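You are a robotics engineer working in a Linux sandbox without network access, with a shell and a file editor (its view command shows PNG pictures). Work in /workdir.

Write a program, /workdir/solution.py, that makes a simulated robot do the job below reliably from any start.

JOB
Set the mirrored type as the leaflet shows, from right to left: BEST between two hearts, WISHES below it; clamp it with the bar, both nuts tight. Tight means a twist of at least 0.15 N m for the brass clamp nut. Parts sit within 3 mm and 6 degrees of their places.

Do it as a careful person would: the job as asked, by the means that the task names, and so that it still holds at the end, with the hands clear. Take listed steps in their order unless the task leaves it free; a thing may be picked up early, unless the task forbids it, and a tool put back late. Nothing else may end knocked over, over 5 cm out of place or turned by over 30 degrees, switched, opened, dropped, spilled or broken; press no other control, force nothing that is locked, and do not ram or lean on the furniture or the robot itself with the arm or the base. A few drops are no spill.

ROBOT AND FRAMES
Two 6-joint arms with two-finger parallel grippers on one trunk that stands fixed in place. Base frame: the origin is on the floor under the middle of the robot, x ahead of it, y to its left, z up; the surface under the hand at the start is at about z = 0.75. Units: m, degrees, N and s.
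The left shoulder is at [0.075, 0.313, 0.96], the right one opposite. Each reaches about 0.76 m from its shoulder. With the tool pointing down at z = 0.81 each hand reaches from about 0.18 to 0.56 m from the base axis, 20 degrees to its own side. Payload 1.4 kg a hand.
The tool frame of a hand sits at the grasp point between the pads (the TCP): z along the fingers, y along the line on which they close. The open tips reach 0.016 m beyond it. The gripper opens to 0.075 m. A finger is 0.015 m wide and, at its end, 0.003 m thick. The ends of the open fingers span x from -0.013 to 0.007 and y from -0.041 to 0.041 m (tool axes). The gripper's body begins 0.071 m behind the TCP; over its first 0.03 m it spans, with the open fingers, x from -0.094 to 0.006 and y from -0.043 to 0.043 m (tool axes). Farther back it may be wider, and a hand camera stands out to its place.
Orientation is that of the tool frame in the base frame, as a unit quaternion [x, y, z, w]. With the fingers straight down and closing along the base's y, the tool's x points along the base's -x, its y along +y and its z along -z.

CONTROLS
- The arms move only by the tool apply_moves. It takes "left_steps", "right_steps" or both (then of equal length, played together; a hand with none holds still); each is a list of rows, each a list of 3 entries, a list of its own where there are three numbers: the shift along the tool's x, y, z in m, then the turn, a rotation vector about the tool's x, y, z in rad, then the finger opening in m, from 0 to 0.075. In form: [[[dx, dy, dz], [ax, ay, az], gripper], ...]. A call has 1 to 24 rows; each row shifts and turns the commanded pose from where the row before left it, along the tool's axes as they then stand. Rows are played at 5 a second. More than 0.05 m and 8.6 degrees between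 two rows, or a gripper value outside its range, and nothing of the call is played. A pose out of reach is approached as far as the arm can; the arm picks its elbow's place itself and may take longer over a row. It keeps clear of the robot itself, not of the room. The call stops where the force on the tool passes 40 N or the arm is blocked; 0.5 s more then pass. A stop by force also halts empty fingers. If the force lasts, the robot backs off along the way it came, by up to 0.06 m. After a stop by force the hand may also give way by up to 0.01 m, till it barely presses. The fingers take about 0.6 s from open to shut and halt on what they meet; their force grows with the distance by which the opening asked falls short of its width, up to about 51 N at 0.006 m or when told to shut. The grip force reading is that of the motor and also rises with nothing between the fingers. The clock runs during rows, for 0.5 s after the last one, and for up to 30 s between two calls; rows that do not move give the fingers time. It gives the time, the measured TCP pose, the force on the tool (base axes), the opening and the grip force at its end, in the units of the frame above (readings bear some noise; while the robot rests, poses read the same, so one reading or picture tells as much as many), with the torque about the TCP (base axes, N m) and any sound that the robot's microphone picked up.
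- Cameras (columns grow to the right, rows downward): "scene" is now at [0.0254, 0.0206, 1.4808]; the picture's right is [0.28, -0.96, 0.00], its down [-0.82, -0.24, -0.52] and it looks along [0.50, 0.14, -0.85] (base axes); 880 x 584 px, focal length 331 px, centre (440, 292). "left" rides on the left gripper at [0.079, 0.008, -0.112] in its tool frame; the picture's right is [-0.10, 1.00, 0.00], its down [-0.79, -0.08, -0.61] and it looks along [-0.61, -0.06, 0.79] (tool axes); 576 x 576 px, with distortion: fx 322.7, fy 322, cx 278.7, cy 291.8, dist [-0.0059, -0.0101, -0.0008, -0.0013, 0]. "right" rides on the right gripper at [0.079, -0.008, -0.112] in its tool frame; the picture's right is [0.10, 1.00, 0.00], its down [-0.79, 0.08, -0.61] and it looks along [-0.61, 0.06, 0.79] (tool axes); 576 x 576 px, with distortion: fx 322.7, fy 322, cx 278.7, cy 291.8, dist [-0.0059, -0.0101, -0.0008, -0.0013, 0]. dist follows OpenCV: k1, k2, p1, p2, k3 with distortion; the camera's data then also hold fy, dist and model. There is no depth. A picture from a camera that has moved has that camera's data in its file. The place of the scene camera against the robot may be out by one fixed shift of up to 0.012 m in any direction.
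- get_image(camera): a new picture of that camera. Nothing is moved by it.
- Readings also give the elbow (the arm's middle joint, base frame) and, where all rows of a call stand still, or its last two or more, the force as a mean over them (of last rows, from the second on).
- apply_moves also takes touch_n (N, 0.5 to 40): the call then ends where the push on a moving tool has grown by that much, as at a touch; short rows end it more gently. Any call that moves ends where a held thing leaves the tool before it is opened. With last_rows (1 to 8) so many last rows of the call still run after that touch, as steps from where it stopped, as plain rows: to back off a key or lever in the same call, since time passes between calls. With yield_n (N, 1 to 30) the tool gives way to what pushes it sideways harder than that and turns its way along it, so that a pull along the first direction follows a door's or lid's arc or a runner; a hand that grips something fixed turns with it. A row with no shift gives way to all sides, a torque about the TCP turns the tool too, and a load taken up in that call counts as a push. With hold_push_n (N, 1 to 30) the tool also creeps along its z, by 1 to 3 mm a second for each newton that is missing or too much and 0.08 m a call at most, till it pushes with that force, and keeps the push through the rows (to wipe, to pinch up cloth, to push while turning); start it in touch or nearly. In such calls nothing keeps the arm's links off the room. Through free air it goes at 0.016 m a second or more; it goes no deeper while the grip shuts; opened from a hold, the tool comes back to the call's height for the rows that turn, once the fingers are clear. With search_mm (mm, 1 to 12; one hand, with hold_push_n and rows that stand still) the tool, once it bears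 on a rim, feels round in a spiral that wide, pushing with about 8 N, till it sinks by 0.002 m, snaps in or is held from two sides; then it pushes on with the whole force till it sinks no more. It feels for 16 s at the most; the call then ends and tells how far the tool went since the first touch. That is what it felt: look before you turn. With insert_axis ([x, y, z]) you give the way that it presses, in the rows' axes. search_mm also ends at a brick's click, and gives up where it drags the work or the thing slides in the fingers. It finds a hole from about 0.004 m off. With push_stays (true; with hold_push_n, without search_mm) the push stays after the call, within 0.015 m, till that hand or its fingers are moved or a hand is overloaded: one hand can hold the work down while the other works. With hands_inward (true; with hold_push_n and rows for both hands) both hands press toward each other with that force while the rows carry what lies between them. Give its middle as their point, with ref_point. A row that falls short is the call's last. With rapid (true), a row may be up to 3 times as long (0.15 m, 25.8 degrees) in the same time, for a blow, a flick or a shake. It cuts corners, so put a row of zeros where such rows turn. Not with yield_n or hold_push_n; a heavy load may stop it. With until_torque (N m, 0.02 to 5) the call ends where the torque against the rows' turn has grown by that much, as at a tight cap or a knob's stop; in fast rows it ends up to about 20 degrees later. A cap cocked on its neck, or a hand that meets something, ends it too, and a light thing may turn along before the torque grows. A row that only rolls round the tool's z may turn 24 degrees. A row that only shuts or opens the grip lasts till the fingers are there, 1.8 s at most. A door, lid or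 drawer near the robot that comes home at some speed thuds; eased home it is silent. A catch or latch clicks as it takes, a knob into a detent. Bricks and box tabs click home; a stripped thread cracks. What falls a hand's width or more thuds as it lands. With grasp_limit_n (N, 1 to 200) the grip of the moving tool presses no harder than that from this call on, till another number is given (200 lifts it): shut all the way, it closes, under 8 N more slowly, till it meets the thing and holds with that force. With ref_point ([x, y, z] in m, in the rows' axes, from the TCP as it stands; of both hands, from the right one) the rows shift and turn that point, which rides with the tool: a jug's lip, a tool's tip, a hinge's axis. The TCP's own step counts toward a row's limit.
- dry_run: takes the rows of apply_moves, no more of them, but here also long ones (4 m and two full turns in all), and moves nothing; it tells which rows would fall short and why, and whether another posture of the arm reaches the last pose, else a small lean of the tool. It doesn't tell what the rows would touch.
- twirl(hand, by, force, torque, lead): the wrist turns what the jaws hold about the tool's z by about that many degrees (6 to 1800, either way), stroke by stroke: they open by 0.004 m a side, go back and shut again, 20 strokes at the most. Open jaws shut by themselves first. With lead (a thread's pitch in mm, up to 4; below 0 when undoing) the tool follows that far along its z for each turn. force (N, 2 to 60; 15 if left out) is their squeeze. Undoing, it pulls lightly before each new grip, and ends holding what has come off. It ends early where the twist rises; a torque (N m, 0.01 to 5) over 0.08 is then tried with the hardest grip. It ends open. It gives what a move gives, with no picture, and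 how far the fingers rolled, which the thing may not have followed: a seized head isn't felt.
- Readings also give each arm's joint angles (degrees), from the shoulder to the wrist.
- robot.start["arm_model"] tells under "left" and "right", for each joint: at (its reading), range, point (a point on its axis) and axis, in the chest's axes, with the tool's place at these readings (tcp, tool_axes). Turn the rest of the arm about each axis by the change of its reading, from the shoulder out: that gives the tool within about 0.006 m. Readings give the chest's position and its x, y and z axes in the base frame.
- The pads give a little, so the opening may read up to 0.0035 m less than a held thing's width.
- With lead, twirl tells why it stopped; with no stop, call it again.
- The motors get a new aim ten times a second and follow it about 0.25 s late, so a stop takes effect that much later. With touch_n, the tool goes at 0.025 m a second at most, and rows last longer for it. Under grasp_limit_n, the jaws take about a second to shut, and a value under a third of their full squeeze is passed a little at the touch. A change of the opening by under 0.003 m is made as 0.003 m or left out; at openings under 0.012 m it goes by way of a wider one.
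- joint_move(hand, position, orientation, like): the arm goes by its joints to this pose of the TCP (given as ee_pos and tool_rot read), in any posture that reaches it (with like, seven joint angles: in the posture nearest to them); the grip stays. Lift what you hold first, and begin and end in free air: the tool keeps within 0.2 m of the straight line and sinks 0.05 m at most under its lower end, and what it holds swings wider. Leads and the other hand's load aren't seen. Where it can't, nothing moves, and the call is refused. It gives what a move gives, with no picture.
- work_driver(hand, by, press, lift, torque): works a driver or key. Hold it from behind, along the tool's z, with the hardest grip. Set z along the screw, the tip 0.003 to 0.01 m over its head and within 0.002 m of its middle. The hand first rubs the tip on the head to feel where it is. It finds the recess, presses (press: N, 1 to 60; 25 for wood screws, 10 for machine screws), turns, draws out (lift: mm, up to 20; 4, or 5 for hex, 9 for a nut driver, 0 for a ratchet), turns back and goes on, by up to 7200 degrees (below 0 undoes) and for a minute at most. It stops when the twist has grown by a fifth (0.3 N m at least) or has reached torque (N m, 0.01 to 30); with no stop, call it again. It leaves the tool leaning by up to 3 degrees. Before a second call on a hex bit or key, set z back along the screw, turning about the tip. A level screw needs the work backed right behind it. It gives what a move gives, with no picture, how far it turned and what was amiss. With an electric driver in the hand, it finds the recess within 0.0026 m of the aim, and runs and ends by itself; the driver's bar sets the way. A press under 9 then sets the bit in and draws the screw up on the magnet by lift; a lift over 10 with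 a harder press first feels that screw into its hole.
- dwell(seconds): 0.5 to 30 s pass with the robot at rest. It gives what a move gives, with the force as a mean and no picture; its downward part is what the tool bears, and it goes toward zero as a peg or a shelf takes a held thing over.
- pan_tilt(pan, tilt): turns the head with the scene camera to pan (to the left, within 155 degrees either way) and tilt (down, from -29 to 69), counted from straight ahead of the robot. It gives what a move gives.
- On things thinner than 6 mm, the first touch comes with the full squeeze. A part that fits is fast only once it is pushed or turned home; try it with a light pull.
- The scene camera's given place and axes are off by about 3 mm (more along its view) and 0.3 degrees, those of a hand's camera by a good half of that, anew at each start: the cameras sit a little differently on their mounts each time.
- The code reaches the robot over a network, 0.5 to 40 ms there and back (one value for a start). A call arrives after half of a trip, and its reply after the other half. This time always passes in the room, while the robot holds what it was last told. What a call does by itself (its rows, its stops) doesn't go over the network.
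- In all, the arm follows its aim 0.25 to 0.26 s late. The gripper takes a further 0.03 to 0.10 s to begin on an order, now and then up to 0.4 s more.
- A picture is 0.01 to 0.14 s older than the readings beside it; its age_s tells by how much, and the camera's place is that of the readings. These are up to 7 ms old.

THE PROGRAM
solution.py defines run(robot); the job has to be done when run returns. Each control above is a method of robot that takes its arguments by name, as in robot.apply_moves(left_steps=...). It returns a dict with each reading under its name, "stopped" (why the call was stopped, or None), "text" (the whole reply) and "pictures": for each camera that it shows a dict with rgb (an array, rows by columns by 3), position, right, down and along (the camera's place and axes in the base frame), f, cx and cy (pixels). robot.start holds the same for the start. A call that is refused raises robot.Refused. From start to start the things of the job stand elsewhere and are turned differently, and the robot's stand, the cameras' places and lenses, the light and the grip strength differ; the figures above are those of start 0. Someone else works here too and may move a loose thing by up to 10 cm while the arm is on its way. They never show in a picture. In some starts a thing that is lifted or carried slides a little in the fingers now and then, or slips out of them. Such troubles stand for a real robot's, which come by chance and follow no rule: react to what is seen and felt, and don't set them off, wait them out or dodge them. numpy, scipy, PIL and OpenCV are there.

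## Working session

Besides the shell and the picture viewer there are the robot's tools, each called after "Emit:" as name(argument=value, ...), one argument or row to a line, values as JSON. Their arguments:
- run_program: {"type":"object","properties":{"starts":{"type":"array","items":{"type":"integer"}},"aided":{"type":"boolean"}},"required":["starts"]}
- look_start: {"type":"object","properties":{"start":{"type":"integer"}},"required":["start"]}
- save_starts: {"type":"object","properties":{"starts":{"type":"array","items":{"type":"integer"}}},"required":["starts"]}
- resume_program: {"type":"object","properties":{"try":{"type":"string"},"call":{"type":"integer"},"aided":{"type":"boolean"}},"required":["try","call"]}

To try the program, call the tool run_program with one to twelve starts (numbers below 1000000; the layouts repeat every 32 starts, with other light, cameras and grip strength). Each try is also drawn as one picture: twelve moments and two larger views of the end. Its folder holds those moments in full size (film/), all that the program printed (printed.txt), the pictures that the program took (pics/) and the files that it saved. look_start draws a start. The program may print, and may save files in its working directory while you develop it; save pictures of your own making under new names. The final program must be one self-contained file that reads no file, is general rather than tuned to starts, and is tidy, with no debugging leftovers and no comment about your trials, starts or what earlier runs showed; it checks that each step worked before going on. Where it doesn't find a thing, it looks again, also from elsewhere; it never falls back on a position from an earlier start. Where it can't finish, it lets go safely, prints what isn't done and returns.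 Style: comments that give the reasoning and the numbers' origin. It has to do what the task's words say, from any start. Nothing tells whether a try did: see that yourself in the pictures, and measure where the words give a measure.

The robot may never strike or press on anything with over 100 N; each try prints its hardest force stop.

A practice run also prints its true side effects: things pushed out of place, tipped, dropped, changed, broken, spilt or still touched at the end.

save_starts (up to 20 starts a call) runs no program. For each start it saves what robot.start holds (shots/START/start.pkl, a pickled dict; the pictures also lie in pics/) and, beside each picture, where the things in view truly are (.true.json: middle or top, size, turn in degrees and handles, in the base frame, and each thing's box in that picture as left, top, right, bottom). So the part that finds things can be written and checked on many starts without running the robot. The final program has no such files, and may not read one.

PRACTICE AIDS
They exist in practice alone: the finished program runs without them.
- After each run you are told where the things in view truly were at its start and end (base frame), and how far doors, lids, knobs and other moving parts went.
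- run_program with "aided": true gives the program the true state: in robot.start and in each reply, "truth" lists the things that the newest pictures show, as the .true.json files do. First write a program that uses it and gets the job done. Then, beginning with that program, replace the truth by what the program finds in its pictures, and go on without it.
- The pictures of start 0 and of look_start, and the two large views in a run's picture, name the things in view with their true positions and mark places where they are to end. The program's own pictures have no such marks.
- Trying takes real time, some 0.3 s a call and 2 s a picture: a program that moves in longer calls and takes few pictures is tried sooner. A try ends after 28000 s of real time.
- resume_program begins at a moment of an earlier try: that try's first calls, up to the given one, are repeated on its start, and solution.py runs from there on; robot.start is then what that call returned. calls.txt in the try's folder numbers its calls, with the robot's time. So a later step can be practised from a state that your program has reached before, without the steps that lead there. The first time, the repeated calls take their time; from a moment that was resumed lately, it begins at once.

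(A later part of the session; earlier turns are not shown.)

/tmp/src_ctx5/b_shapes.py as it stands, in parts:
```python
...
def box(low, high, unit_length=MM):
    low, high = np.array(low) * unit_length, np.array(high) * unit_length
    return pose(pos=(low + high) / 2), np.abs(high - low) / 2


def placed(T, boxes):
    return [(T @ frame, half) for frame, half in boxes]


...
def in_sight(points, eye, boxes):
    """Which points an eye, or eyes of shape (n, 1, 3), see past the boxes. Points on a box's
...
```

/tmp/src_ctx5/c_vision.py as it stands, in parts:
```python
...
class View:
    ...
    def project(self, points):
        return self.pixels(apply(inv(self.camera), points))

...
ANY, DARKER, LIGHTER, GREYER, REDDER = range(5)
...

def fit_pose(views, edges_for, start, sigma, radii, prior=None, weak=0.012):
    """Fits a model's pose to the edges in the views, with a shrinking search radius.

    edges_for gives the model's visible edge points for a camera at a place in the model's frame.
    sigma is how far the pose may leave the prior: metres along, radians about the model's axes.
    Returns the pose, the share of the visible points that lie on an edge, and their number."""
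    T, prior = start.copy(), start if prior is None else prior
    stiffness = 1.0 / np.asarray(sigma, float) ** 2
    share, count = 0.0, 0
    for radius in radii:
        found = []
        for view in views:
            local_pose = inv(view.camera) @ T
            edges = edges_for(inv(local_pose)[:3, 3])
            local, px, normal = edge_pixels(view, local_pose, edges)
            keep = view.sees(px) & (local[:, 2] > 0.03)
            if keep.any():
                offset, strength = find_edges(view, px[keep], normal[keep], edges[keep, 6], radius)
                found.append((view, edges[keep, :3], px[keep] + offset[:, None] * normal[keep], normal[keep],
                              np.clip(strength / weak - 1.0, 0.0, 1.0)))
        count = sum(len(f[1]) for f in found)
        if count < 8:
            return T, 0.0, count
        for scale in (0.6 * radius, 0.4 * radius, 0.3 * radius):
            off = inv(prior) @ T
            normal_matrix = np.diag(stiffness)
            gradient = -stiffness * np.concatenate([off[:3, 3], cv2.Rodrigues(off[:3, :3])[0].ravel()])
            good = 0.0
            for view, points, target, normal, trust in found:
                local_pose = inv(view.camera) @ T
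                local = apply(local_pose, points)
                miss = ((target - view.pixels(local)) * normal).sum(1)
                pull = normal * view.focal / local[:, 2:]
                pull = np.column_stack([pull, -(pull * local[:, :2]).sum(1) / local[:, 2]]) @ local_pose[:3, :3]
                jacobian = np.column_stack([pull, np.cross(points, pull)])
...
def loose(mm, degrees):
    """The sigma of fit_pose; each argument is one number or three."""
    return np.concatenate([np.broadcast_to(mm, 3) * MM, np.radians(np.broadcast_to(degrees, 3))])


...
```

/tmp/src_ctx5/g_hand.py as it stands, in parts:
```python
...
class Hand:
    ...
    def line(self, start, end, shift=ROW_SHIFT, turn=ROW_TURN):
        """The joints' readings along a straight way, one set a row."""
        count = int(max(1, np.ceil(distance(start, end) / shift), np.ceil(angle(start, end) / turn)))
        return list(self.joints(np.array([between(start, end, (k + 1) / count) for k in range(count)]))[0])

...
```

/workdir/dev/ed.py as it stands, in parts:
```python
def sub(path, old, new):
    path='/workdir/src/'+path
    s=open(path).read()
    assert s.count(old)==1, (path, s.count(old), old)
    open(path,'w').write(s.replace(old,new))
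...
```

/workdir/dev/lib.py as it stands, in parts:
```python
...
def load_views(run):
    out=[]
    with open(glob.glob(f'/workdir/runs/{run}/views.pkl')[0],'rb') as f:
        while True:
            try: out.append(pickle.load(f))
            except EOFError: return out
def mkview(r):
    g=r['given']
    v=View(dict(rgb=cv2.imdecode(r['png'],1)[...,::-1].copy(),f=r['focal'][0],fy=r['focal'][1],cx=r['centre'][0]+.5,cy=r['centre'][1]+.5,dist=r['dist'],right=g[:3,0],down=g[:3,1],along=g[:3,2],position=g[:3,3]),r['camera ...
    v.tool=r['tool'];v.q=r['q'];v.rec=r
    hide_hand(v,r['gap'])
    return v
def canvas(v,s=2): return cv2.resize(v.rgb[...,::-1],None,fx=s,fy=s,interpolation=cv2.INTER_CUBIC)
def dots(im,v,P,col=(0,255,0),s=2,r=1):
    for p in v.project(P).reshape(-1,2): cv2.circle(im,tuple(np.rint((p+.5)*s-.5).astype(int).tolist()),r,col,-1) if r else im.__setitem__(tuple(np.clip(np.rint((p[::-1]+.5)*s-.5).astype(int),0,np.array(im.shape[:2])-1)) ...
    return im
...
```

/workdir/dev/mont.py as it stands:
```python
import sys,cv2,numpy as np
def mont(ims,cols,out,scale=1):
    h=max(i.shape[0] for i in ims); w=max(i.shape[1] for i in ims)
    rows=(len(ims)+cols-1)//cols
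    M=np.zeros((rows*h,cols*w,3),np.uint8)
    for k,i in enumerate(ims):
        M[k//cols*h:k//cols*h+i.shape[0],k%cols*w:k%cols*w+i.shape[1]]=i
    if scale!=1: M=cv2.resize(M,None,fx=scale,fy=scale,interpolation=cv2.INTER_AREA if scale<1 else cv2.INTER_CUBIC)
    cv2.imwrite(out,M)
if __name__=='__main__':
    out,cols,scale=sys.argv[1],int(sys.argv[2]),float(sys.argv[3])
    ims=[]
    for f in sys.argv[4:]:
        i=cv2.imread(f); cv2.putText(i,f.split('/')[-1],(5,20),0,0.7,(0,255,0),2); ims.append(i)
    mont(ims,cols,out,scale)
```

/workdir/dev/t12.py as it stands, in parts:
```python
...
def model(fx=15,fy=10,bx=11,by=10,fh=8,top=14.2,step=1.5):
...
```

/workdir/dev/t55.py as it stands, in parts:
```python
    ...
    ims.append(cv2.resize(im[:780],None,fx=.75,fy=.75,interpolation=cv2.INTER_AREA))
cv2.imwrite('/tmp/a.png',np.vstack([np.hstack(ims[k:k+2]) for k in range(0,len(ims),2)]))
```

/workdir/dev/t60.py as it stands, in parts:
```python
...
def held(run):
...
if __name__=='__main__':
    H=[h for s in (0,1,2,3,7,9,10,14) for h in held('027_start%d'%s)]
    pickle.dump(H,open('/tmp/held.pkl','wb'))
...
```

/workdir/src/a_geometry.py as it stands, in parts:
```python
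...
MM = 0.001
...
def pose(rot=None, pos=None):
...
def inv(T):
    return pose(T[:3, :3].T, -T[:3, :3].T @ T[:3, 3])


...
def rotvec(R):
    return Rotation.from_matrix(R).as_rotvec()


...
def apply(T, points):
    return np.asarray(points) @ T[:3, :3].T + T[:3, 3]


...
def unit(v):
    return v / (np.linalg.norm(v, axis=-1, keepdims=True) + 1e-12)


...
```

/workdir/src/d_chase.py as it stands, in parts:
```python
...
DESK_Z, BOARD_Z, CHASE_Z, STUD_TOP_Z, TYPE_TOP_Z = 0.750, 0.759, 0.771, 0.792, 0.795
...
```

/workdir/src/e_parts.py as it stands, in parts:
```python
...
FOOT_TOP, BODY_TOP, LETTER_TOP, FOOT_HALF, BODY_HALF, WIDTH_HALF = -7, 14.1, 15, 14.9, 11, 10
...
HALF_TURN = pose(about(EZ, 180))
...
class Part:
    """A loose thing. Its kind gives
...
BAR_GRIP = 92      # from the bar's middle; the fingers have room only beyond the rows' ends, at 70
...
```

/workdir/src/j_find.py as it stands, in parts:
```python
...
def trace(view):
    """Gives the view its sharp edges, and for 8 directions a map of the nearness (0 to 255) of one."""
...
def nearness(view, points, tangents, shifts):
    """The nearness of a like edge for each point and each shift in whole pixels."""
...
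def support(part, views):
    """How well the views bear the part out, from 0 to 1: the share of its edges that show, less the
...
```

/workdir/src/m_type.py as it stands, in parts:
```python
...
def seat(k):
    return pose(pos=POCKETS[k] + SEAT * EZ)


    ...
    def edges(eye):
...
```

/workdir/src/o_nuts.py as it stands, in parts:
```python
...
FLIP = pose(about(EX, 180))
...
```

```bash
cd /workdir/dev; cat > t61.py <<'E'
from lib import *
H=pickle.load(open('/tmp/held.pkl','rb'))
import itertools as it
for (run,g),hs in it.groupby(H,lambda h:(h['run'],h['g'])):
    hs=list(hs);G=hs[0]['r']['grip'];line=[]
    if hs[0]['kind']=='Bar' or len(hs)<2: continue
    for n,h in enumerate(hs[:3]):
        if h['t'] is None: continue
        tool=h['r']['tool'];T=tool@inv(G)
        if (T[:3,:3]@h['T'][:3,:3].T).trace()<2: T=T@(HALF_TURN if h['kind']=='Block' else FLIP)
        e=(h['p']-T[:3,3])@tool[:3,:3]*1000
        e2=(h['p']-h['T'][:3,3])@tool[:3,:3]*1000
        f=lambda T:np.degrees(np.arccos(abs(T[2,2]) if h['kind']=='Nut' else T[2,2]));tt=h['t']['tilt'];tt=min(tt,180-tt) if h['kind']=='Nut' else tt
        line.append((h['r']['tag'],e,tt-f(T),e2,tt-f(h['T'])))
    if len(line)>1 and (abs(line[1][2])>2 or abs(line[1][4])>3 or np.linalg.norm((line[1][1]-line[0][1])[[0,2]])>4):
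        print(run[9:],hs[0]['i'],hs[0]['kind'][0],hs[0]['r']['hand'][0],' | '.join('%s reached %5.1f %5.1f %5.1f t%5.1f fit %5.1f %5.1f t%5.1f'%(l[0][:5].ljust(5),*l[1],l[2],l[3][0],l[3][2],l[4]) for l in line[:2]))
E
python3 t61.py
```

```text
0 67 B l take  reached   1.3  -2.8   1.1 t -0.2 fit   1.3   1.1 t -0.2 | put   reached  -2.4   0.6  -2.8 t -0.3 fit  -3.4  -2.9 t 11.7
0 97 B r take  reached   3.9  -1.8  -1.8 t -0.0 fit   3.9  -1.8 t -0.0 | put   reached   3.3  -1.9   1.0 t  0.7 fit   2.5   2.1 t -6.4
1 39 B r take  reached  -0.2  -0.3   0.0 t  0.2 fit  -0.2   0.0 t  0.2 | put   reached   4.0  -0.2  -0.6 t -0.8 fit   2.6  -0.6 t -0.3
1 52 B l take  reached   2.4   1.3   1.7 t  0.2 fit   2.4   1.7 t  0.2 | put   reached   4.6   2.5  -0.9 t -0.3 fit   1.2  -2.1 t -3.2
1 155 N r take  reached  -1.9   0.8   0.8 t -0.0 fit  -1.9   0.8 t -0.0 | nut   reached   0.2  -0.6   1.0 t -0.2 fit   1.7   0.9 t  8.0
2 43 B l take  reached   1.7   4.2  -2.6 t  0.0 fit   1.7  -2.6 t  0.0 | set1  reached   0.9   2.2  -7.1 t -0.3 fit   6.0 -11.6 t  4.6
3 31 B l take  reached   5.9   2.0  -1.5 t  0.2 fit   5.9  -1.5 t  0.2 | put   reached  -1.3   0.2  -2.3 t  0.4 fit   0.2  -1.0 t -0.2
3 105 B l take  reached  -0.0  -0.4  -0.3 t -0.2 fit  -0.0  -0.3 t -0.2 | put   reached   4.4   0.9  -1.1 t  0.6 fit  -4.0   7.2 t -5.3
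3 109 B l take  reached  -0.3   0.9   0.1 t  0.7 fit  -0.3   0.1 t  0.7 | set4  reached   0.9   1.2   0.7 t  0.1 fit   1.2   1.8 t  8.0
3 135 B l take  reached  -1.9   0.0  -0.3 t  0.3 fit  -1.9  -0.3 t  0.3 | set4  reached  -0.8   0.7   0.9 t  0.6 fit  -3.8  -1.1 t  7.1
3 243 B l take  reached  -1.9   1.0   0.4 t  0.2 fit  -1.9   0.4 t  0.2 | set5  reached   0.0   0.7   1.4 t  0.7 fit   1.4   1.6 t  9.0
3 252 B l take  reached   0.4   0.2   0.1 t -0.7 fit   0.4   0.1 t -0.7 | set5  reached   2.4   0.6   1.0 t  0.1 fit   1.5   1.1 t  6.9
3 313 B l take  reached   3.7  -3.2   1.6 t -0.1 fit   3.7   1.6 t -0.1 | put   reached   2.0  -1.1  -1.0 t -0.8 fit   0.0   1.5 t 17.6
3 342 B r take  reached   0.8   3.3   2.7 t  0.3 fit   0.8   2.7 t  0.3 | put   reached  -1.6   0.0   0.9 t  0.1 fit  -3.2  -0.7 t  5.6
3 351 B l take  reached   5.1   1.5  -2.4 t  0.4 fit   5.1  -2.4 t  0.4 | put   reached   1.9  -1.0  -3.1 t  1.8 fit   3.6  -2.8 t  5.6
3 355 B l take  reached   1.5  -1.1   0.1 t  0.3 fit   1.5   0.1 t  0.3 | set10 reached   2.3  -1.5   1.0 t -0.6 fit   0.9   1.7 t 15.5
7 41 B l take  reached   0.4  -0.4  -1.5 t  0.3 fit   0.4  -1.5 t  0.3 | set2  reached   0.7  -1.7  -1.4 t  0.3 fit  -1.5   5.6 t -5.0
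7 191 N l take  reached   1.2  -1.2  -0.5 t  0.5 fit   1.2  -0.5 t  0.5 | nut   reached   4.9  -0.9  -1.1 t  0.5 fit  -1.5   5.9 t  3.3
9 79 B l take  reached   0.4  -0.9   0.2 t  0.2 fit   0.4   0.2 t  0.2 | put   reached  -1.4   0.7  -2.4 t -0.1 fit  -0.8  -2.3 t  4.7
9 111 B l take  reached  -0.0  -2.5   1.9 t  0.2 fit  -0.0   1.9 t  0.2 | put   reached   0.1  -2.3  -1.8 t  0.6 fit   0.7  -1.9 t  4.6
10 70 B l take  reached  -3.2  -2.5  -9.8 t -2.2 fit  -3.2  -9.8 t -2.2 | put   reached  -0.2  -0.7  -6.2 t -1.9 fit   2.1  -3.0 t -0.8
10 94 B l take  reached   3.9   0.6   0.4 t  0.1 fit   3.9   0.4 t  0.1 | put   reached   0.1   0.8  -1.5 t -0.7 fit  -0.2  -0.9 t -0.5
10 112 B l take  reached   2.1   1.8   0.7 t -0.7 fit   2.1   0.7 t -0.7 | set8  reached   3.1  -1.0   1.6 t  0.7 fit   0.5   5.7 t 10.5
10 121 B l take  reached   0.4   1.5   1.0 t -0.0 fit   0.4   1.0 t -0.0 | set8  reached   2.5  -0.5   1.3 t  0.2 fit   2.4   2.4 t 10.3
10 170 B l take  reached   0.7  -2.3   0.7 t -0.4 fit   0.7   0.7 t -0.4 | put   reached   5.2   1.7  -3.7 t  0.3 fit   3.6  -4.4 t -1.2
14 35 B r take  reached   0.8  -1.3  -1.9 t  0.2 fit   0.8  -1.9 t  0.2 | set0  reached  -1.5   1.4   2.2 t -1.2 fit  -0.1   2.0 t  0.4
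14 83 B l take  reached   3.2   0.2   2.8 t -0.2 fit   3.2   2.8 t -0.2 | put   reached   5.5   0.6  -2.3 t -0.2 fit   3.0  -6.4 t -6.2
14 88 B l take  reached   0.2   1.0   2.9 t  0.1 fit   0.2   2.9 t  0.1 | put   reached  -3.6   3.7  -0.9 t  0.2 fit  -1.6  -1.8 t  0.5
14 231 B r take  reached   0.3  -0.9  -0.8 t  0.1 fit   0.3  -0.8 t  0.1 | set10 reached   0.3   1.1  -1.1 t -0.1 fit   1.4  -1.2 t  3.5
14 261 N r take  reached  -0.4   1.8  -1.1 t  0.1 fit  -0.4  -1.1 t  0.1 | nut   reached  -1.7   0.1  -0.9 t  0.4 fit   0.7  -0.1 t  3.9
14 270 N r take  reached   0.5   1.4  -1.1 t  0.0 fit   0.5  -1.1 t  0.0 | nut   reached  -2.6   0.3  -1.2 t  0.0 fit  -1.3  -1.2 t 10.6
14 292 N l take  reached  -2.0   2.1  -1.1 t -0.1 fit  -2.0  -1.1 t -0.1 | nut   reached  -1.3   0.3  -2.2 t -0.2 fit   1.9  -3.4 t  4.4
```

```bash
cd /workdir/dev; cp -r ../src /tmp/src_ctx6; python3 - <<'E'
from ed import *
sub('c_vision.py','''def fit_pose(views, edges_for, start, sigma, radii, prior=None, weak=0.012):''','''def fit_pose(views, edges_for, start, sigma, radii, prior=None, axes=np.eye(3), weak=0.012):''')
sub('c_vision.py','''    sigma is how far the pose may leave the prior: metres along, radians about the model's axes.
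''','''    sigma is how far the pose may leave the prior: metres along, radians about these axes of the model.
''')
sub('c_vision.py','''    stiffness = 1.0 / np.asarray(sigma, float) ** 2
''','''    axes = np.kron(np.eye(2), axes)
    stiffness = axes / np.asarray(sigma, float) ** 2 @ axes.T
''')
sub('c_vision.py','''            normal_matrix = np.diag(stiffness)
            gradient = -stiffness * np''','''            normal_matrix = stiffness
            gradient = -stiffness @ np''')
E
cat ed.py
cat > t62.py <<'E'
from lib import *
import itertools as it
def prep(h,G):
    r=h['r'];view=mkview(r);view.free=np.ones_like(view.free);view.free[385:]=0;trace(view)
    part=globals()[h['kind']](None);part.glyph=h['glyph'];half=r['width']/MM/2
    fingers = placed(G, [box((-60, side * (half + 0.3), -60), (6.5, side * (half + 9), 16)) for side in (-1, 1)])
    own=part.edges
    part.edges=lambda eye:(lambda e:e[in_sight(e[:,:3],eye,fingers)])(own(eye))
    T=view.tool@inv(G)
    sight=unit(apply(inv(T),view.camera[:3,3])-G[:3,3]-G[:3,2]*.01);cl=G[:3,1];up=unit(np.cross(cl,sight))
    axes=np.stack([up,cl,np.cross(up,cl)],1)
    return view,part,T,axes
if __name__=='__main__':
  H=pickle.load(open('/tmp/held.pkl','rb'));out=[]
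  for (run,g),hs in it.groupby(H,lambda h:(h['run'],h['g'])):
    hs=list(hs);G=hs[0]['r']['grip'];line=[]
    for n,h in enumerate(hs):
        if h['glyph']=='I' and (h['r']['grip'][:3,:3]@G[:3,:3].T).trace()<2: G=HALF_TURN@G
        if h['kind']=='Nut' and (h['r']['grip'][:3,:3]@G[:3,:3].T).trace()<2: G=FLIP@G
        view,part,T,axes=prep(h,G)
        best=None
        for d in (0,2,-2,4,-4):
            S=T@pose(pos=axes[:,0]*d*MM)
            part.pose=fit_pose([view],part.edges,S,loose((2,.7,.03),.03),(4,3,2,2),axes=axes)[0]
            m=support(part,[view])
            if best is None or m>best[0]+.03: best=m,part.pose
        line.append((h['r']['tag'],(inv(T)@best[1])[:3,3]@axes*1000,best[0],h['i']))
    out.append((run,hs[0]['i'],hs[0]['kind'],hs[0]['r']['hand'],line))
  pickle.dump(out,open('/tmp/t62.pkl','wb'))
E
time python3 t62.py; python3 - <<'E'
import pickle,numpy as np
out=pickle.load(open('/tmp/t62.pkl','rb'))
for kind in ('Block','Nut','Bar'):
    F=np.array([[*o[4][0][1][:2],o[4][0][2]] for o in out if o[2]==kind]);print(kind,len(F),F.mean(0).round(2),F.std(0).round(2),np.percentile(F[:,2],[0,5,25,50]).round(2))
    D=np.array([o[4][1][1][:2]-o[4][0][1][:2] for o in out if o[2]==kind and len(o[4])>1]);print('  change',np.percentile(np.abs(D),[50,80,95,100],0).round(2).T)
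for run,i,kind,hand,line in out:
    u=np.array([l[1][0] for l in line]);m=np.array([l[2] for l in line])
    if np.ptp(u)>1 or abs(u[0])>2.5 or m[:2].min()<.5: print(run[9:],i,kind,hand[0],' | '.join('%s %4.1f %4.1f m%.2f'%(l[0][:4],*l[1][:2],l[2]) for l in line[:6]))
E
```

```text
def sub(path, old, new):
    path='/workdir/src/'+path
    s=open(path).read()
    assert s.count(old)==1, (path, s.count(old), old)
    open(path,'w').write(s.replace(old,new))
def between(path, start, end, new):
    path='/workdir/src/'+path
    s=open(path).read();a=s.index(start);b=len(s) if end is None else s.index(end,a)
    open(path,'w').write(s[:a]+new+s[b:])
Block 154 [-0.11 -0.13  0.69] [1.42 0.75 0.11] [0.32 0.45 0.66 0.72]
  change [[0.07 0.17 1.52 4.47]
 [0.09 0.27 1.03 1.73]]
Nut 19 [ 0.28 -0.02  0.57] [1.08 0.59 0.05] [0.47 0.48 0.52 0.56]
  change [[0.17 0.52 1.12 1.18]
 [0.15 0.34 0.67 0.71]]
Bar 8 [-0.24 -0.53  0.72] [1.57 0.3  0.15] [0.34 0.47 0.73 0.77]
  change [[0.01 0.04 1.29 1.95]
 [0.15 0.32 0.59 0.69]]
0 30 Block r take -1.1 -0.1 m0.64 | set0 -1.2 -0.5 m0.67 | set0  0.5 -0.5 m0.49
0 101 Block r take -1.2 -0.4 m0.71 | set6 -1.0 -0.3 m0.65 | set6  0.4 -0.5 m0.57
0 124 Block r take -1.8 -0.3 m0.80 | set9 -1.9 -0.3 m0.73 | set9 -0.8 -0.5 m0.56
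0 129 Block l take  1.7 -0.9 m0.74 | set1  0.6 -0.8 m0.67 | set1  1.9 -0.8 m0.71
0 170 Nut l take -0.1 -0.7 m0.64 | nut -1.2  0.0 m0.66
1 52 Block l take -3.1 -0.4 m0.70 | put -3.1 -0.4 m0.71
1 134 Bar l take -2.6 -0.4 m0.71 | bar -2.7 -0.3 m0.73 | bar -2.6 -0.3 m0.71 | bar -2.6 -0.3 m0.72 | bar -2.6 -0.3 m0.76 | bar -2.6 -0.4 m0.69
1 144 Bar l take  0.0 -0.5 m0.76 | bar  2.0 -0.5 m0.80 | bar  2.0 -0.5 m0.75 | bar  2.0 -0.4 m0.76 | bar  2.0 -0.5 m0.75 | bar  2.0 -0.3 m0.76
1 155 Nut r take  0.5  0.2 m0.48 | nut  0.9  0.3 m0.62
1 165 Nut l take  0.2 -0.6 m0.63 | nut -0.8 -0.2 m0.58
2 43 Block l take  2.8  0.4 m0.59 | set1  2.7  0.8 m0.62 | set1  2.0  0.7 m0.59 | set1  3.2  0.8 m0.65 | set1  2.7  0.6 m0.62
3 44 Block r take -0.3  0.8 m0.58 | set1 -0.3  0.9 m0.68 | set1  1.7 -0.4 m0.43
3 52 Block l take  0.8 -1.3 m0.55 | set2  0.6 -0.2 m0.47 | set2  0.3 -0.3 m0.58
3 69 Block r take  0.4  0.7 m0.57 | put  0.4  0.7 m0.50
3 73 Block l take -1.6 -0.1 m0.39 | set3 -1.7 -0.2 m0.46 | set3 -1.3 -0.2 m0.45 | set3  2.6 -0.2 m0.34 | set3 -1.6 -0.2 m0.38 | set3 -1.0 -0.8 m0.54
3 81 Block l take -2.7  0.2 m0.35 | set3 -2.4 -1.5 m0.61 | set3 -1.5 -0.3 m0.37 | set3 -3.3 -0.1 m0.42 | set3 -1.5 -0.3 m0.44 | set3 -1.4 -0.3 m0.43
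3 90 Block l take -0.1 -0.6 m0.58 | put -1.7 -0.6 m0.60
3 105 Block l take -3.0 -0.9 m0.63 | put -2.9  0.5 m0.41
3 109 Block l take  3.0 -0.4 m0.41 | set4  1.5  0.6 m0.37 | set4  2.8 -0.6 m0.51 | set4  2.7  0.4 m0.39 | set4  2.8 -0.5 m0.51 | set4  2.9 -0.6 m0.47
3 118 Block l take  0.2  0.3 m0.45 | set4  0.2  0.2 m0.48 | set4  0.2  0.3 m0.46 | set4  0.2  0.2 m0.48 | set4  0.2  0.2 m0.46 | set4  0.1  0.2 m0.49
3 135 Block l take -1.0 -0.2 m0.40 | set4  3.5  0.8 m0.38 | set4 -1.2 -0.3 m0.43 | set4 -1.2 -0.1 m0.43 | set4 -1.2 -0.3 m0.43 | set4 -1.0  0.6 m0.39
3 226 Block l take  0.7  0.4 m0.32 | set5  0.6  0.1 m0.37 | set5  0.2  0.2 m0.41 | set5 -0.1  0.0 m0.42 | set5  0.7  0.2 m0.37 | set5  0.6  0.2 m0.37
3 243 Block l take -1.8 -0.3 m0.48 | set5 -1.8 -0.3 m0.44 | set5 -1.8 -0.5 m0.51 | set5 -3.1 -0.8 m0.52 | set5 -1.8 -0.4 m0.50 | set5 -1.9 -0.5 m0.55
3 252 Block l take -3.9 -0.3 m0.44 | set5 -4.0 -0.6 m0.49 | set5  1.0  0.7 m0.33 | set5 -3.9 -0.9 m0.57 | set5  1.0  0.8 m0.32 | set5 -2.2  0.1 m0.37
3 342 Block r take -0.8  0.9 m0.48 | put -0.7  0.8 m0.53
3 351 Block l take  2.0 -0.0 m0.48 | put  0.6 -1.3 m0.58
3 355 Block l take -1.3  0.2 m0.40 | set1 -1.2  0.1 m0.35 | set1  3.0 -0.6 m0.52
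3 366 Block l take  1.1 -1.7 m0.67 | set1  0.9 -0.3 m0.49 | set1  2.1 -0.5 m0.47
3 377 Bar l take  1.4 -0.2 m0.34 | bar  1.4 -0.6 m0.50 | bar -0.4 -0.6 m0.49 | bar -0.8 -0.6 m0.53
3 386 Nut r take -0.7  0.3 m0.52 | nut  0.4  0.6 m0.59
3 397 Nut l take -0.3 -0.6 m0.47 | nut  0.0 -0.2 m0.52
7 31 Block l take -0.2 -1.6 m0.71 | set0 -0.3 -0.3 m0.57 | set0  0.7  0.1 m0.44
7 41 Block l take  2.2  0.2 m0.47 | set2  2.0  0.2 m0.41 | set2  2.2  0.3 m0.41 | set2  2.3  0.3 m0.37 | set2  3.1  0.2 m0.39 | set2  3.2  0.2 m0.39
7 54 Block r take -0.7  0.9 m0.75 | set3 -1.9  1.0 m0.75 | set3 -1.8  0.9 m0.69 | set3 -1.6  1.0 m0.75 | set3 -1.6  1.0 m0.71 | set3 -1.6  1.0 m0.75
7 62 Block l take -3.2 -0.6 m0.55 | set3 -0.8 -0.1 m0.42 | set3 -0.2 -0.5 m0.57
7 73 Block l take  2.9 -0.6 m0.65 | set4  2.9 -0.7 m0.66 | set4  2.5 -0.6 m0.63
7 91 Block l take  0.7 -0.2 m0.43 | set5  0.7  0.8 m0.36 | set5 -3.5 -0.7 m0.37
7 120 Block r take  0.4  1.0 m0.72 | set9 -1.6  0.9 m0.63 | set9 -2.6  0.7 m0.51 | set9 -1.6  0.8 m0.66 | set9 -2.0  0.4 m0.47
7 127 Block l take  0.8 -0.2 m0.52 | put -3.5 -0.5 m0.54
7 132 Block l take  0.5 -0.2 m0.51 | set1  0.4  0.4 m0.46 | set1  3.5 -0.3 m0.48
7 145 Block l take  0.1  0.3 m0.52 | put -1.0  0.1 m0.51
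9 56 Block r take  1.2 -1.2 m0.77 | set2  1.4  0.2 m0.56 | set2  1.9  0.0 m0.36 | set2  1.4 -1.3 m0.74 | set2 -4.2 -0.2 m0.40
9 74 Block r take  0.7 -1.3 m0.72 | set4  0.6 -1.3 m0.76 | set4  3.3 -0.1 m0.51
9 88 Block r take -0.2 -1.2 m0.80 | set6 -1.8 -0.1 m0.68 | set6 -0.2 -1.3 m0.52
9 120 Block l take  2.6 -0.6 m0.72 | set1  2.7 -0.6 m0.74 | set1  2.6 -0.7 m0.62
10 45 Block l take -2.8 -0.7 m0.74 | set1 -2.9 -0.8 m0.77 | set1 -2.9 -0.9 m0.73 | set1 -2.8 -0.8 m0.76 | set1 -3.0 -0.9 m0.73
10 70 Block l take  3.4 -1.0 m0.75 | put  3.2 -0.7 m0.72
10 98 Block r take -1.5  0.3 m0.71 | set6 -1.5  0.3 m0.70 | set6  1.6  0.2 m0.63
10 112 Block l take -3.1 -1.0 m0.74 | set8 -3.0 -1.0 m0.71 | set8 -3.0 -1.0 m0.75 | set8 -3.0 -1.0 m0.71 | set8 -3.0 -1.0 m0.70 | set8 -3.0 -1.0 m0.69
10 121 Block l take -2.6 -0.9 m0.80 | set8 -2.6 -0.9 m0.75 | set8 -2.5 -0.9 m0.74 | set8 -2.6 -0.9 m0.78 | set8 -2.6 -0.9 m0.78 | set8 -1.6 -0.7 m0.82
14 35 Block r take  1.2 -0.0 m0.75 | set0 -0.8 -0.1 m0.69 | set0 -0.5 -0.3 m0.56
14 49 Block l take  1.6  0.8 m0.72 | set2  1.8  0.9 m0.66 | set2  3.1  1.0 m0.66
14 67 Block l take  0.6  1.1 m0.70 | set4 -2.1  1.1 m0.71 | set4 -2.5  1.1 m0.72 | set4 -1.2  1.1 m0.69 | set4 -2.1  1.1 m0.72
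14 74 Block r take  3.3  0.0 m0.79 | put  3.3  0.1 m0.77
14 83 Block l take -3.0  0.9 m0.69 | put -2.5  0.6 m0.60
14 270 Nut r take  1.6 -0.1 m0.56 | nut  1.5  0.1 m0.59 | nut  1.5  0.0 m0.59 | nut  1.5 -0.0 m0.61 | nut  0.2 -0.2 m0.59
14 292 Nut l take  2.6  0.9 m0.57 | nut  2.7  1.0 m0.55
real	1m1.516s
user	1m2.196s
sys	0m0.502s
```

```bash
cd /workdir/dev; cat > t63.py <<'E'
from t62 import *
H=pickle.load(open('/tmp/held.pkl','rb'));ims=[]
for a in sys.argv[1:]:
    s,i=a.split(':');h=[h for h in H if h['run']=='027_start'+s and h['i']==int(i)][0]
    G=[k for k in H if k['run']==h['run'] and k['g']==h['g']][0]['r']['grip']
    view,part,T,axes=prep(h,G);part.pose=T
    raw=canvas(view,3);im=raw.copy();E=part.edges(apply(inv(T),view.camera[:3,3]));dots(im,view,apply(T,E[:,:3]),(0,255,0),3,1)
    ed=cv2.resize(view.edges.astype(np.uint8),None,fx=3,fy=3,interpolation=0)>0;im[ed]=im[ed]//2+np.uint8([0,0,127])
    c=((view.project(T[:3,3])+.5)*3).astype(int)
    cr=lambda x:x[c[1]-170:c[1]+170,c[0]-150:c[0]+150]
    o=np.vstack([cr(raw),cr(im)]);cv2.putText(o,a,(3,14),0,.5,(0,255,255),1);ims.append(o)
cv2.imwrite('/tmp/a.png',np.hstack(ims))
E
python3 t63.py 3:73 3:74 3:110 3:227 7:42 10:113
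```

```text
(no output)
```

View /tmp/a.png

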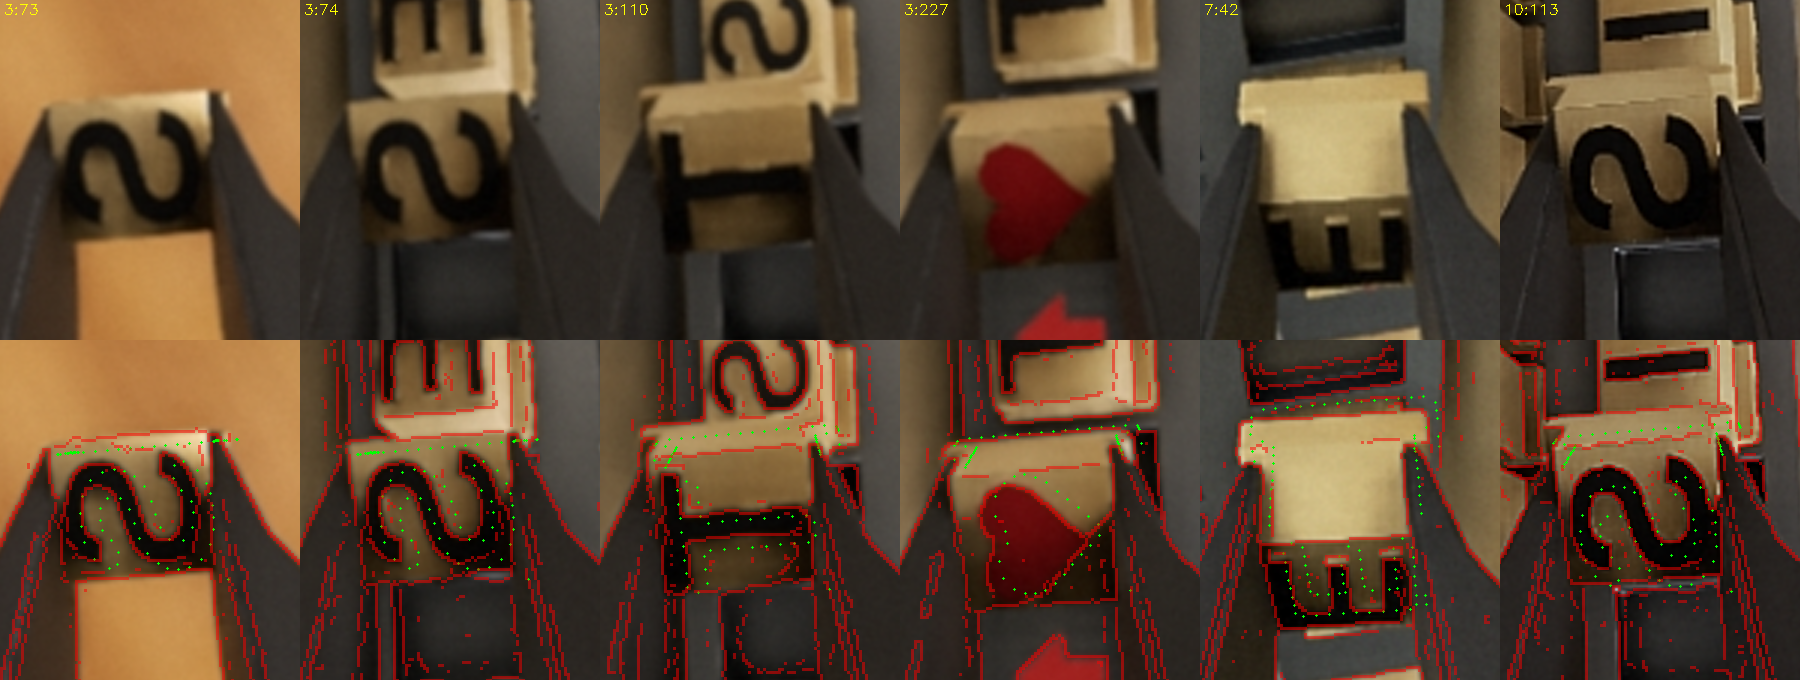

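```bash
cd /workdir/dev; cat > t64.py <<'E'
from t62 import *
def fit2(view,part,T,axes,rs,rim=True,reach=5):
    eye=apply(inv(T),view.camera[:3,3]);E=part.edges(eye)
    mv=np.array([(a,b) for a in np.arange(-reach,reach+.1,.4) for b in np.arange(-2.4,2.5,.4)])
    moves=mv@axes[:,:2].T*MM
    sh=np.rint(view.project(apply(T,moves))-view.project(T[:3,3])).astype(int)
    sc=nearness(view,apply(T,E[:,:3]),E[:,3:6]@T[:3,:3].T,sh).mean(0)/255-.004*np.abs(mv[:,0])-.01*np.abs(mv[:,1])
    S=T@pose(pos=moves[sc.argmax()])
    out=[]
    for r in rs:
        part.pose=fit_pose([view],part.edges,S,loose((1,1,r),.03),(3,2,2),axes=axes)[0]
        out.append(((inv(T)@part.pose)[:3,3]@axes*1000,support(part,[view])))
    return out
def prep2(h,G):
    view,part,T,axes=prep(h,G)
    if h['kind']=='Block' and h['glyph']:
        half=h['r']['width']/MM/2
        fingers = placed(G, [box((-60, side * (half + 0.3), -60), (6.5, side * (half + 9), 16)) for side in (-1, 1)])
        base=part.edges
        def edges(eye):
            e=base(eye)
            if not (e[:,6]==DARKER).any(): return e
            own=Part.edges(part,eye);own=own[(own[:,2]>=(BODY_TOP-.1)*MM)&(np.abs(own[:,3])>.5)]
            return np.concatenate([e,own[in_sight(own[:,:3],eye,fingers)]])
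        part.edges=edges
    return view,part,T,axes
if __name__=='__main__':
  H=pickle.load(open('/tmp/held.pkl','rb'));out=[];RR={}
  for (run,g),hs in it.groupby(H,lambda h:(h['run'],h['g'])):
    hs=list(hs);G=hs[0]['r']['grip'];line=[]
    if run not in RR: RR={run:load_views(run)}
    for n,h in enumerate(hs):
        if h['glyph']=='I' and (h['r']['grip'][:3,:3]@G[:3,:3].T).trace()<2: G=HALF_TURN@G
        if h['kind']=='Nut' and (h['r']['grip'][:3,:3]@G[:3,:3].T).trace()<2: G=FLIP@G
        view,part,T,axes=(prep2 if len(sys.argv)>1 else prep)(h,G)
        f=fit2(view,part,T,axes,(.03,5))
        line.append((h['r']['tag'],f[0][0],f[0][1],h['i'],f[1][0],f[1][1]))
    nx=RR[run][h['i']+1];tr=None
    if nx['tag']=='proof':
        k=int(h['r']['tag'][3:]);S=nx['seen']@seat(k)
        tr=((S[:3,3]-T[:3,3])@T[:3,:3]@axes*1000,np.degrees(rotvec(T[:3,:3].T@S[:3,:3]))@axes,(T[:3,:3]@axes)[2])
    out.append((run,hs[0]['i'],hs[0]['kind'],hs[0]['r']['hand'],line,tr,h['glyph']))
  pickle.dump(out,open('/tmp/t64%s.pkl'%('r' if len(sys.argv)>1 else ''),'wb'))
E
(python3 t64.py & python3 t64.py r; wait); cat > t65.py <<'E'
import pickle,numpy as np,sys
np.set_printoptions(precision=2,suppress=True,linewidth=170)
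for f in ('/tmp/t64.pkl','/tmp/t64r.pkl'):
  out=pickle.load(open(f,'rb'));print(f)
  for kind in ('Block','Nut','Bar'):
    F=np.array([[*o[4][0][1][:2],o[4][0][2]] for o in out if o[2]==kind]);print(kind,len(F),F.mean(0).round(2),F.std(0).round(2),np.percentile(F[:,2],[0,5,25,50]).round(2))
    D=np.array([o[4][1][1][:2]-o[4][0][1][:2] for o in out if o[2]==kind and len(o[4])>1]);print('  change',np.percentile(np.abs(D),[50,80,95,100],0).round(2).T.tolist())
  S=[o for o in out if o[5] is not None]
  T=np.array([o[5][0] for o in S]);A=np.array([o[4][1][1] for o in S]);B=np.array([o[4][1][4] for o in S]);B0=np.array([o[4][0][4] for o in S])
  rs=lambda x:(np.median(x,0),1.48*np.median(np.abs(x-np.median(x,0)),0),np.percentile(np.abs(x-np.median(x,0)),95,0))
  print(len(S),'truth vs reached',*rs(T));print('fixed range',*rs(T-A));print('free range',*rs(T-B));print('free range 0',*rs(T-B0))
  for w in (.25,.5,.75): print(w,*rs(T-(w*(B+B0)/2+(1-w)*A)))
for run,i,kind,hand,line,tr,g in out:
    u=np.array([l[1][0] for l in line]);m=np.array([l[2] for l in line])
    if np.ptp(u[:2])>.7 or m[:2].min()<.5: print(run[9:],i,kind,hand[0],' | '.join('%s %4.1f %4.1f m%.2f'%(l[0][:4],*l[1][:2],l[2]) for l in line[:6]))
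E
python3 t65.py
```

```text
/tmp/t64.pkl
Block 154 [-0.16 -0.4   0.71] [1.45 1.04 0.06] [0.48 0.58 0.69 0.72]
  change [[0.06, 0.17, 0.66, 3.15], [0.07, 0.17, 0.41, 0.57]]
Nut 19 [ 0.26 -0.12  0.57] [1.15 1.08 0.05] [0.48 0.51 0.53 0.58]
  change [[0.44, 1.13, 1.33, 1.43], [0.14, 0.29, 0.41, 0.66]]
Bar 8 [-0.25 -1.02  0.76] [1.56 0.92 0.04] [0.7  0.71 0.73 0.77]
  change [[0.04, 0.06, 1.3, 1.96], [0.14, 0.17, 0.21, 0.22]]
85 truth vs reached [-0.49 -0.39  1.14] [1.43 1.18 1.41] [2.62 1.68 4.17]
fixed range [-0.14 -0.15  1.14] [0.44 0.36 1.41] [0.99 0.67 4.17]
free range [-0.22 -0.17  0.43] [0.39 0.3  1.11] [0.97 0.66 2.48]
free range 0 [-0.26 -0.16  0.52] [0.43 0.34 1.43] [1.44 0.63 3.84]
0.25 [-0.19 -0.15  0.93] [0.41 0.36 1.47] [1.02 0.66 3.48]
0.5 [-0.24 -0.15  0.78] [0.39 0.34 1.38] [1.13 0.64 2.99]
0.75 [-0.23 -0.17  0.69] [0.41 0.31 1.24] [1.22 0.63 2.91]
/tmp/t64r.pkl
Block 154 [-0.22 -0.4   0.72] [1.42 1.05 0.06] [0.53 0.62 0.69 0.73]
  change [[0.05, 0.12, 0.74, 3.21], [0.07, 0.17, 0.36, 0.57]]
Nut 19 [ 0.26 -0.12  0.57] [1.15 1.08 0.05] [0.48 0.51 0.53 0.58]
  change [[0.44, 1.13, 1.33, 1.43], [0.14, 0.29, 0.41, 0.66]]
Bar 8 [-0.25 -1.02  0.76] [1.56 0.92 0.04] [0.7  0.71 0.73 0.77]
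  change [[0.04, 0.06, 1.3, 1.96], [0.14, 0.17, 0.21, 0.22]]
85 truth vs reached [-0.49 -0.39  1.14] [1.43 1.18 1.41] [2.62 1.68 4.17]
fixed range [-0.06 -0.15  1.14] [0.35 0.37 1.41] [0.95 0.67 4.17]
free range [-0.08 -0.16  0.99] [0.36 0.31 0.98] [0.95 0.69 2.36]
free range 0 [-0.08 -0.15  1.43] [0.39 0.41 1.3 ] [1.28 0.77 3.24]
0.25 [-0.07 -0.16  1.09] [0.36 0.34 1.43] [0.95 0.67 3.61]
0.5 [-0.09 -0.16  1.2 ] [0.37 0.34 1.24] [0.94 0.67 3.01]
0.75 [-0.09 -0.16  1.35] [0.36 0.34 1.07] [1.05 0.66 2.72]
0 170 Nut l take  1.1 -1.0 m0.65 | nut -0.1 -0.7 m0.63
1 144 Bar l take  0.0 -0.5 m0.76 | bar  2.0 -0.5 m0.80 | bar  2.0 -0.5 m0.74 | bar  2.0 -0.3 m0.74 | bar  2.0 -0.5 m0.75 | bar  2.0 -0.4 m0.77
1 155 Nut r take  0.5  0.2 m0.48 | nut  1.2  0.3 m0.61
3 52 Block l take  1.9 -1.5 m0.54 | set2  0.6 -1.9 m0.64 | set2  0.7 -1.8 m0.67
3 351 Block l take  2.7 -2.6 m0.70 | put  0.4 -2.4 m0.63
3 386 Nut r take -0.9  0.7 m0.52 | nut  0.5  0.7 m0.62
3 393 Nut r take  0.2  1.1 m0.55 | put  1.5  1.2 m0.56
3 397 Nut l take -0.2 -2.2 m0.56 | nut -1.4 -2.0 m0.57
7 54 Block r take -0.8  0.9 m0.73 | set3 -2.1  1.0 m0.71 | set3 -2.2  1.0 m0.69 | set3 -1.8  1.0 m0.72 | set3 -1.8  1.0 m0.68 | set3 -1.7  1.0 m0.69
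7 120 Block r take  0.3  1.0 m0.72 | set9 -2.7  1.0 m0.60 | set9 -2.6  0.8 m0.51 | set9 -2.6  0.9 m0.63 | set9 -2.7  0.9 m0.52
7 127 Block l take  0.8 -1.7 m0.75 | put -2.4 -2.3 m0.61
7 145 Block l take -0.2 -2.3 m0.68 | put -1.0 -1.9 m0.74
7 187 Nut r take -0.5  1.3 m0.51 | put -1.6  0.6 m0.57
7 191 Nut l take -2.2 -2.2 m0.64 | nut -2.9 -1.9 m0.67
9 151 Nut r take -0.1 -1.4 m0.64 | nut -1.2 -1.0 m0.62
14 35 Block r take  1.0 -0.0 m0.75 | set0 -1.9 -0.1 m0.69 | set0 -1.9 -0.2 m0.59
14 67 Block l take  0.2  1.1 m0.72 | set4 -3.1  1.1 m0.69 | set4 -3.0  1.2 m0.75 | set4 -3.0  1.1 m0.68 | set4 -3.0  1.2 m0.74
```

```bash
cd /workdir/dev; cat > t66.py <<'E'
from t64 import *
H=pickle.load(open('/tmp/held.pkl','rb'));out=pickle.load(open('/tmp/t64r.pkl','rb'));RR={};rows=[]
for ((run,g),hs),o in zip(it.groupby(H,lambda h:(h['run'],h['g'])),out):
    hs=list(hs);G=hs[0]['r']['grip']
    if run not in RR: RR={run:load_views(run)}
    if len(hs)<2 or hs[1]['r']['tag']=='put' or hs[1]['t'] is None: continue
    h=hs[1]
    if h['glyph']=='I' and (h['r']['grip'][:3,:3]@G[:3,:3].T).trace()<2: G=HALF_TURN@G
    if h['kind']=='Nut' and (h['r']['grip'][:3,:3]@G[:3,:3].T).trace()<2: G=FLIP@G
    tool=h['r']['tool'];T=tool@inv(G);cam=h['r']['camera']
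    sight=unit(apply(inv(T),cam[:3,3])-G[:3,3]-G[:3,2]*.01);cl=G[:3,1];up=unit(np.cross(cl,sight));axes=np.stack([up,cl,np.cross(up,cl)],1)
    seen=RR[run][h['i']+1]['seen'];c=[0,-BAR_GRIP*MM,0] if h['kind']=='Bar' else [0,0,0]
    z=lambda d:(apply(inv(seen)@T,c+axes@d*MM)[2]-(h['t']['centre'][2]-CHASE_Z))*1000/(T[:3,:3]@axes)[2,2]
    l=o[4];f=lambda T:np.degrees(np.arccos(min(1,abs(T[2,2]))));tt=h['t']['tilt']
    rows.append((run[9:],h['kind'],h['r']['hand'][0],h['glyph'],l[1][1][0]-l[0][1][0],l[0][1][0],z(l[1][1]),z(l[1][4]),l[0][4][2]-l[1][4][2],min(tt,180-tt)-f(T),np.degrees(np.arcsin(tool[2,0]))))
for r in rows:
    if r[1]!='Block' or abs(r[4])>.7 or abs(r[6])>2.5 or abs(r[7])>2: print('%2s %-5s %s %-5s change %4.1f first %4.1f | range err fixed %4.1f free %4.1f  d(free) %4.1f tilt %4.1f lean %3.0f'%r)
B=[r for r in rows if r[1]=='Block' and abs(r[4])<.7]
for key in (0,2,3):
    for v in sorted({str(r[key]) for r in B}):
        x=np.array([r[6:8] for r in B if str(r[key])==v]);print(v,len(x),x.mean(0),x.std(0))
x=np.array([r[5:8] for r in B]);print(x.mean(0),x.std(0),np.corrcoef(x.T))
E
python3 t66.py
```

```text
 0 Bar   l None  change -0.0 first  1.0 | range err fixed  1.3 free  1.7  d(free)  2.0 tilt -0.8 lean  26
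 0 Nut   r None  change  0.2 first -0.5 | range err fixed -1.4 free -5.8  d(free) -0.8 tilt  0.3 lean -12
 0 Nut   l None  change -1.3 first  1.1 | range err fixed  0.3 free -1.0  d(free) -5.2 tilt  0.5 lean  -0
 1 Block l heart change -0.0 first  0.3 | range err fixed -2.0 free -3.2  d(free)  0.4 tilt  0.6 lean -23
 1 Bar   l None  change -0.0 first -2.7 | range err fixed -1.3 free  1.6  d(free)  0.4 tilt -0.3 lean  25
 1 Bar   l None  change  2.0 first  0.0 | range err fixed  3.4 free  3.4  d(free)  5.1 tilt -1.7 lean  15
 1 Nut   r None  change  0.7 first  0.5 | range err fixed -1.1 free -5.6  d(free)  2.2 tilt -0.2 lean  -9
 1 Nut   l None  change -0.2 first -0.5 | range err fixed -1.0 free -0.8  d(free) -4.0 tilt  0.3 lean  -2
 2 Block l heart change -0.0 first -0.4 | range err fixed -6.0 free -6.0  d(free) -1.0 tilt  1.0 lean -30
 2 Block l B     change -0.0 first  3.3 | range err fixed -4.6 free -1.3  d(free)  0.3 tilt -0.3 lean -48
 3 Block l E     change -1.3 first  1.9 | range err fixed  4.7 free  2.1  d(free) -1.8 tilt  0.3 lean -43
 3 Block l S     change -0.0 first -3.1 | range err fixed -2.1 free  2.6  d(free) -3.1 tilt -0.4 lean  42
 3 Block l heart change  0.0 first -3.5 | range err fixed -2.5 free -1.5  d(free)  0.8 tilt  0.1 lean  40
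 3 Block r H     change  0.0 first -1.0 | range err fixed -4.3 free -0.9  d(free) -0.8 tilt -0.1 lean -18
 3 Block l E     change  0.0 first -1.3 | range err fixed  6.7 free  7.2  d(free) -0.3 tilt -0.6 lean -48
 3 Bar   l None  change  0.0 first  1.3 | range err fixed -3.0 free  3.8  d(free) -6.5 tilt  4.4 lean  28
 3 Nut   r None  change  1.4 first -0.9 | range err fixed  0.8 free -5.2  d(free)  6.2 tilt -0.6 lean -13
 3 Nut   l None  change -1.1 first -0.2 | range err fixed -2.3 free -7.2  d(free) -0.6 tilt -0.4 lean -11
 7 Block l heart change -0.0 first -0.2 | range err fixed -4.0 free -1.6  d(free)  0.3 tilt -0.7 lean -30
 7 Block r S     change -1.3 first -0.8 | range err fixed  3.5 free  1.7  d(free)  2.3 tilt -0.7 lean  -9
 7 Block l S     change  0.1 first -1.6 | range err fixed -1.0 free -2.0  d(free)  1.1 tilt  0.1 lean -25
 7 Block r H     change -3.0 first  0.3 | range err fixed  3.4 free -1.0  d(free)  3.9 tilt -0.4 lean   0
 7 Block r S     change -0.0 first -1.7 | range err fixed -2.9 free -2.4  d(free)  1.6 tilt  0.3 lean -19
 7 Bar   l None  change  0.0 first  1.7 | range err fixed -0.5 free  0.4  d(free)  2.6 tilt -0.3 lean  26
 7 Nut   r None  change  0.6 first -0.5 | range err fixed -1.9 free -1.9  d(free) -0.5 tilt  0.9 lean  -1
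 7 Nut   l None  change -0.7 first -2.2 | range err fixed -2.9 free -1.1  d(free) -4.6 tilt  0.5 lean   3
 9 Block r W     change  0.1 first -1.3 | range err fixed  2.4 free  2.4  d(free) -0.9 tilt -0.5 lean -37
 9 Block r S     change -0.0 first  0.8 | range err fixed -2.6 free -0.5  d(free) -2.3 tilt  0.2 lean  10
 9 Block l S     change  0.0 first  2.5 | range err fixed  2.8 free  2.3  d(free) -1.5 tilt  0.7 lean -41
 9 Bar   r None  change  0.0 first -2.0 | range err fixed -6.4 free -4.0  d(free) -1.1 tilt  7.4 lean  27
 9 Bar   r None  change -0.0 first -1.7 | range err fixed -1.7 free  1.6  d(free)  0.0 tilt -0.3 lean   7
 9 Nut   r None  change -1.1 first -0.1 | range err fixed -1.2 free -2.8  d(free) -2.9 tilt  0.6 lean  -2
 9 Nut   r None  change  0.4 first  0.0 | range err fixed -0.1 free -6.3  d(free) -0.0 tilt  0.5 lean -22
10 Block l heart change  0.1 first -0.4 | range err fixed -4.3 free -4.8  d(free) -1.1 tilt  0.4 lean -40
10 Block r S     change  0.0 first -1.8 | range err fixed -3.5 free -2.1  d(free) -1.1 tilt -0.0 lean -31
10 Block r H     change -0.1 first  0.2 | range err fixed -2.2 free -2.5  d(free) -1.3 tilt  0.5 lean -25
14 Block r heart change -3.0 first  1.0 | range err fixed  2.5 free -0.6  d(free)  2.6 tilt -1.2 lean -16
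14 Block l E     change  0.1 first  1.6 | range err fixed -3.1 free -0.0  d(free) -0.3 tilt  0.1 lean -41
14 Block l T     change -3.2 first  0.2 | range err fixed  6.1 free  3.7  d(free) -0.1 tilt -0.4 lean -41
14 Block l heart change  0.0 first  1.1 | range err fixed  3.7 free  0.8  d(free)  0.1 tilt -0.1 lean -31
14 Bar   r None  change  0.1 first  0.4 | range err fixed  1.5 free -0.2  d(free) -0.3 tilt  1.4 lean  38
14 Nut   r None  change  0.2 first  2.1 | range err fixed  1.4 free  1.2  d(free) -0.3 tilt  0.4 lean -15
14 Nut   r None  change -0.1 first  1.6 | range err fixed  1.8 free  1.9  d(free) -6.0 tilt  0.0 lean -21
14 Nut   l None  change  0.1 first -0.3 | range err fixed  0.7 free -1.8  d(free)  2.3 tilt  1.0 lean -11
14 Nut   l None  change  0.0 first  2.7 | range err fixed -1.2 free -5.2  d(free)  2.5 tilt -0.2 lean -15
0 12 [-0.04  0.07] [1.5  0.76]
1 12 [-0.16 -0.29] [1.14 1.18]
10 15 [-0.9  -0.56] [1.62 1.62]
14 10 [0.21 0.33] [1.66 0.67]
2 2 [-5.3  -3.62] [0.68 2.35]
3 17 [-0.95  0.35] [2.26 2.  ]
7 12 [-1.19 -0.75] [1.57 1.14]
9 12 [-0.17 -0.04] [1.82 1.35]
l 41 [-0.74 -0.27] [2.29 2.  ]
r 51 [-0.52 -0.15] [1.52 1.06]
B 8 [-0.53  0.34] [1.93 1.01]
E 14 [-0.07  0.13] [2.11 2.07]
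H 8 [-1.13 -0.58] [1.58 1.13]
I 7 [ 0.68 -0.13] [1.3  0.67]
S 24 [-0.67  0.14] [1.46 1.16]
T 8 [ 0.3 -0.2] [1.78 1.  ]
W 7 [-0.27  0.75] [1.47 1.18]
heart 16 [-1.98 -1.54] [1.98 1.73]
[-0.34 -0.62 -0.2 ] [1.35 1.9  1.55] [[ 1.    0.14 -0.09]
 [ 0.14  1.    0.69]
 [-0.09  0.69  1.  ]]
```

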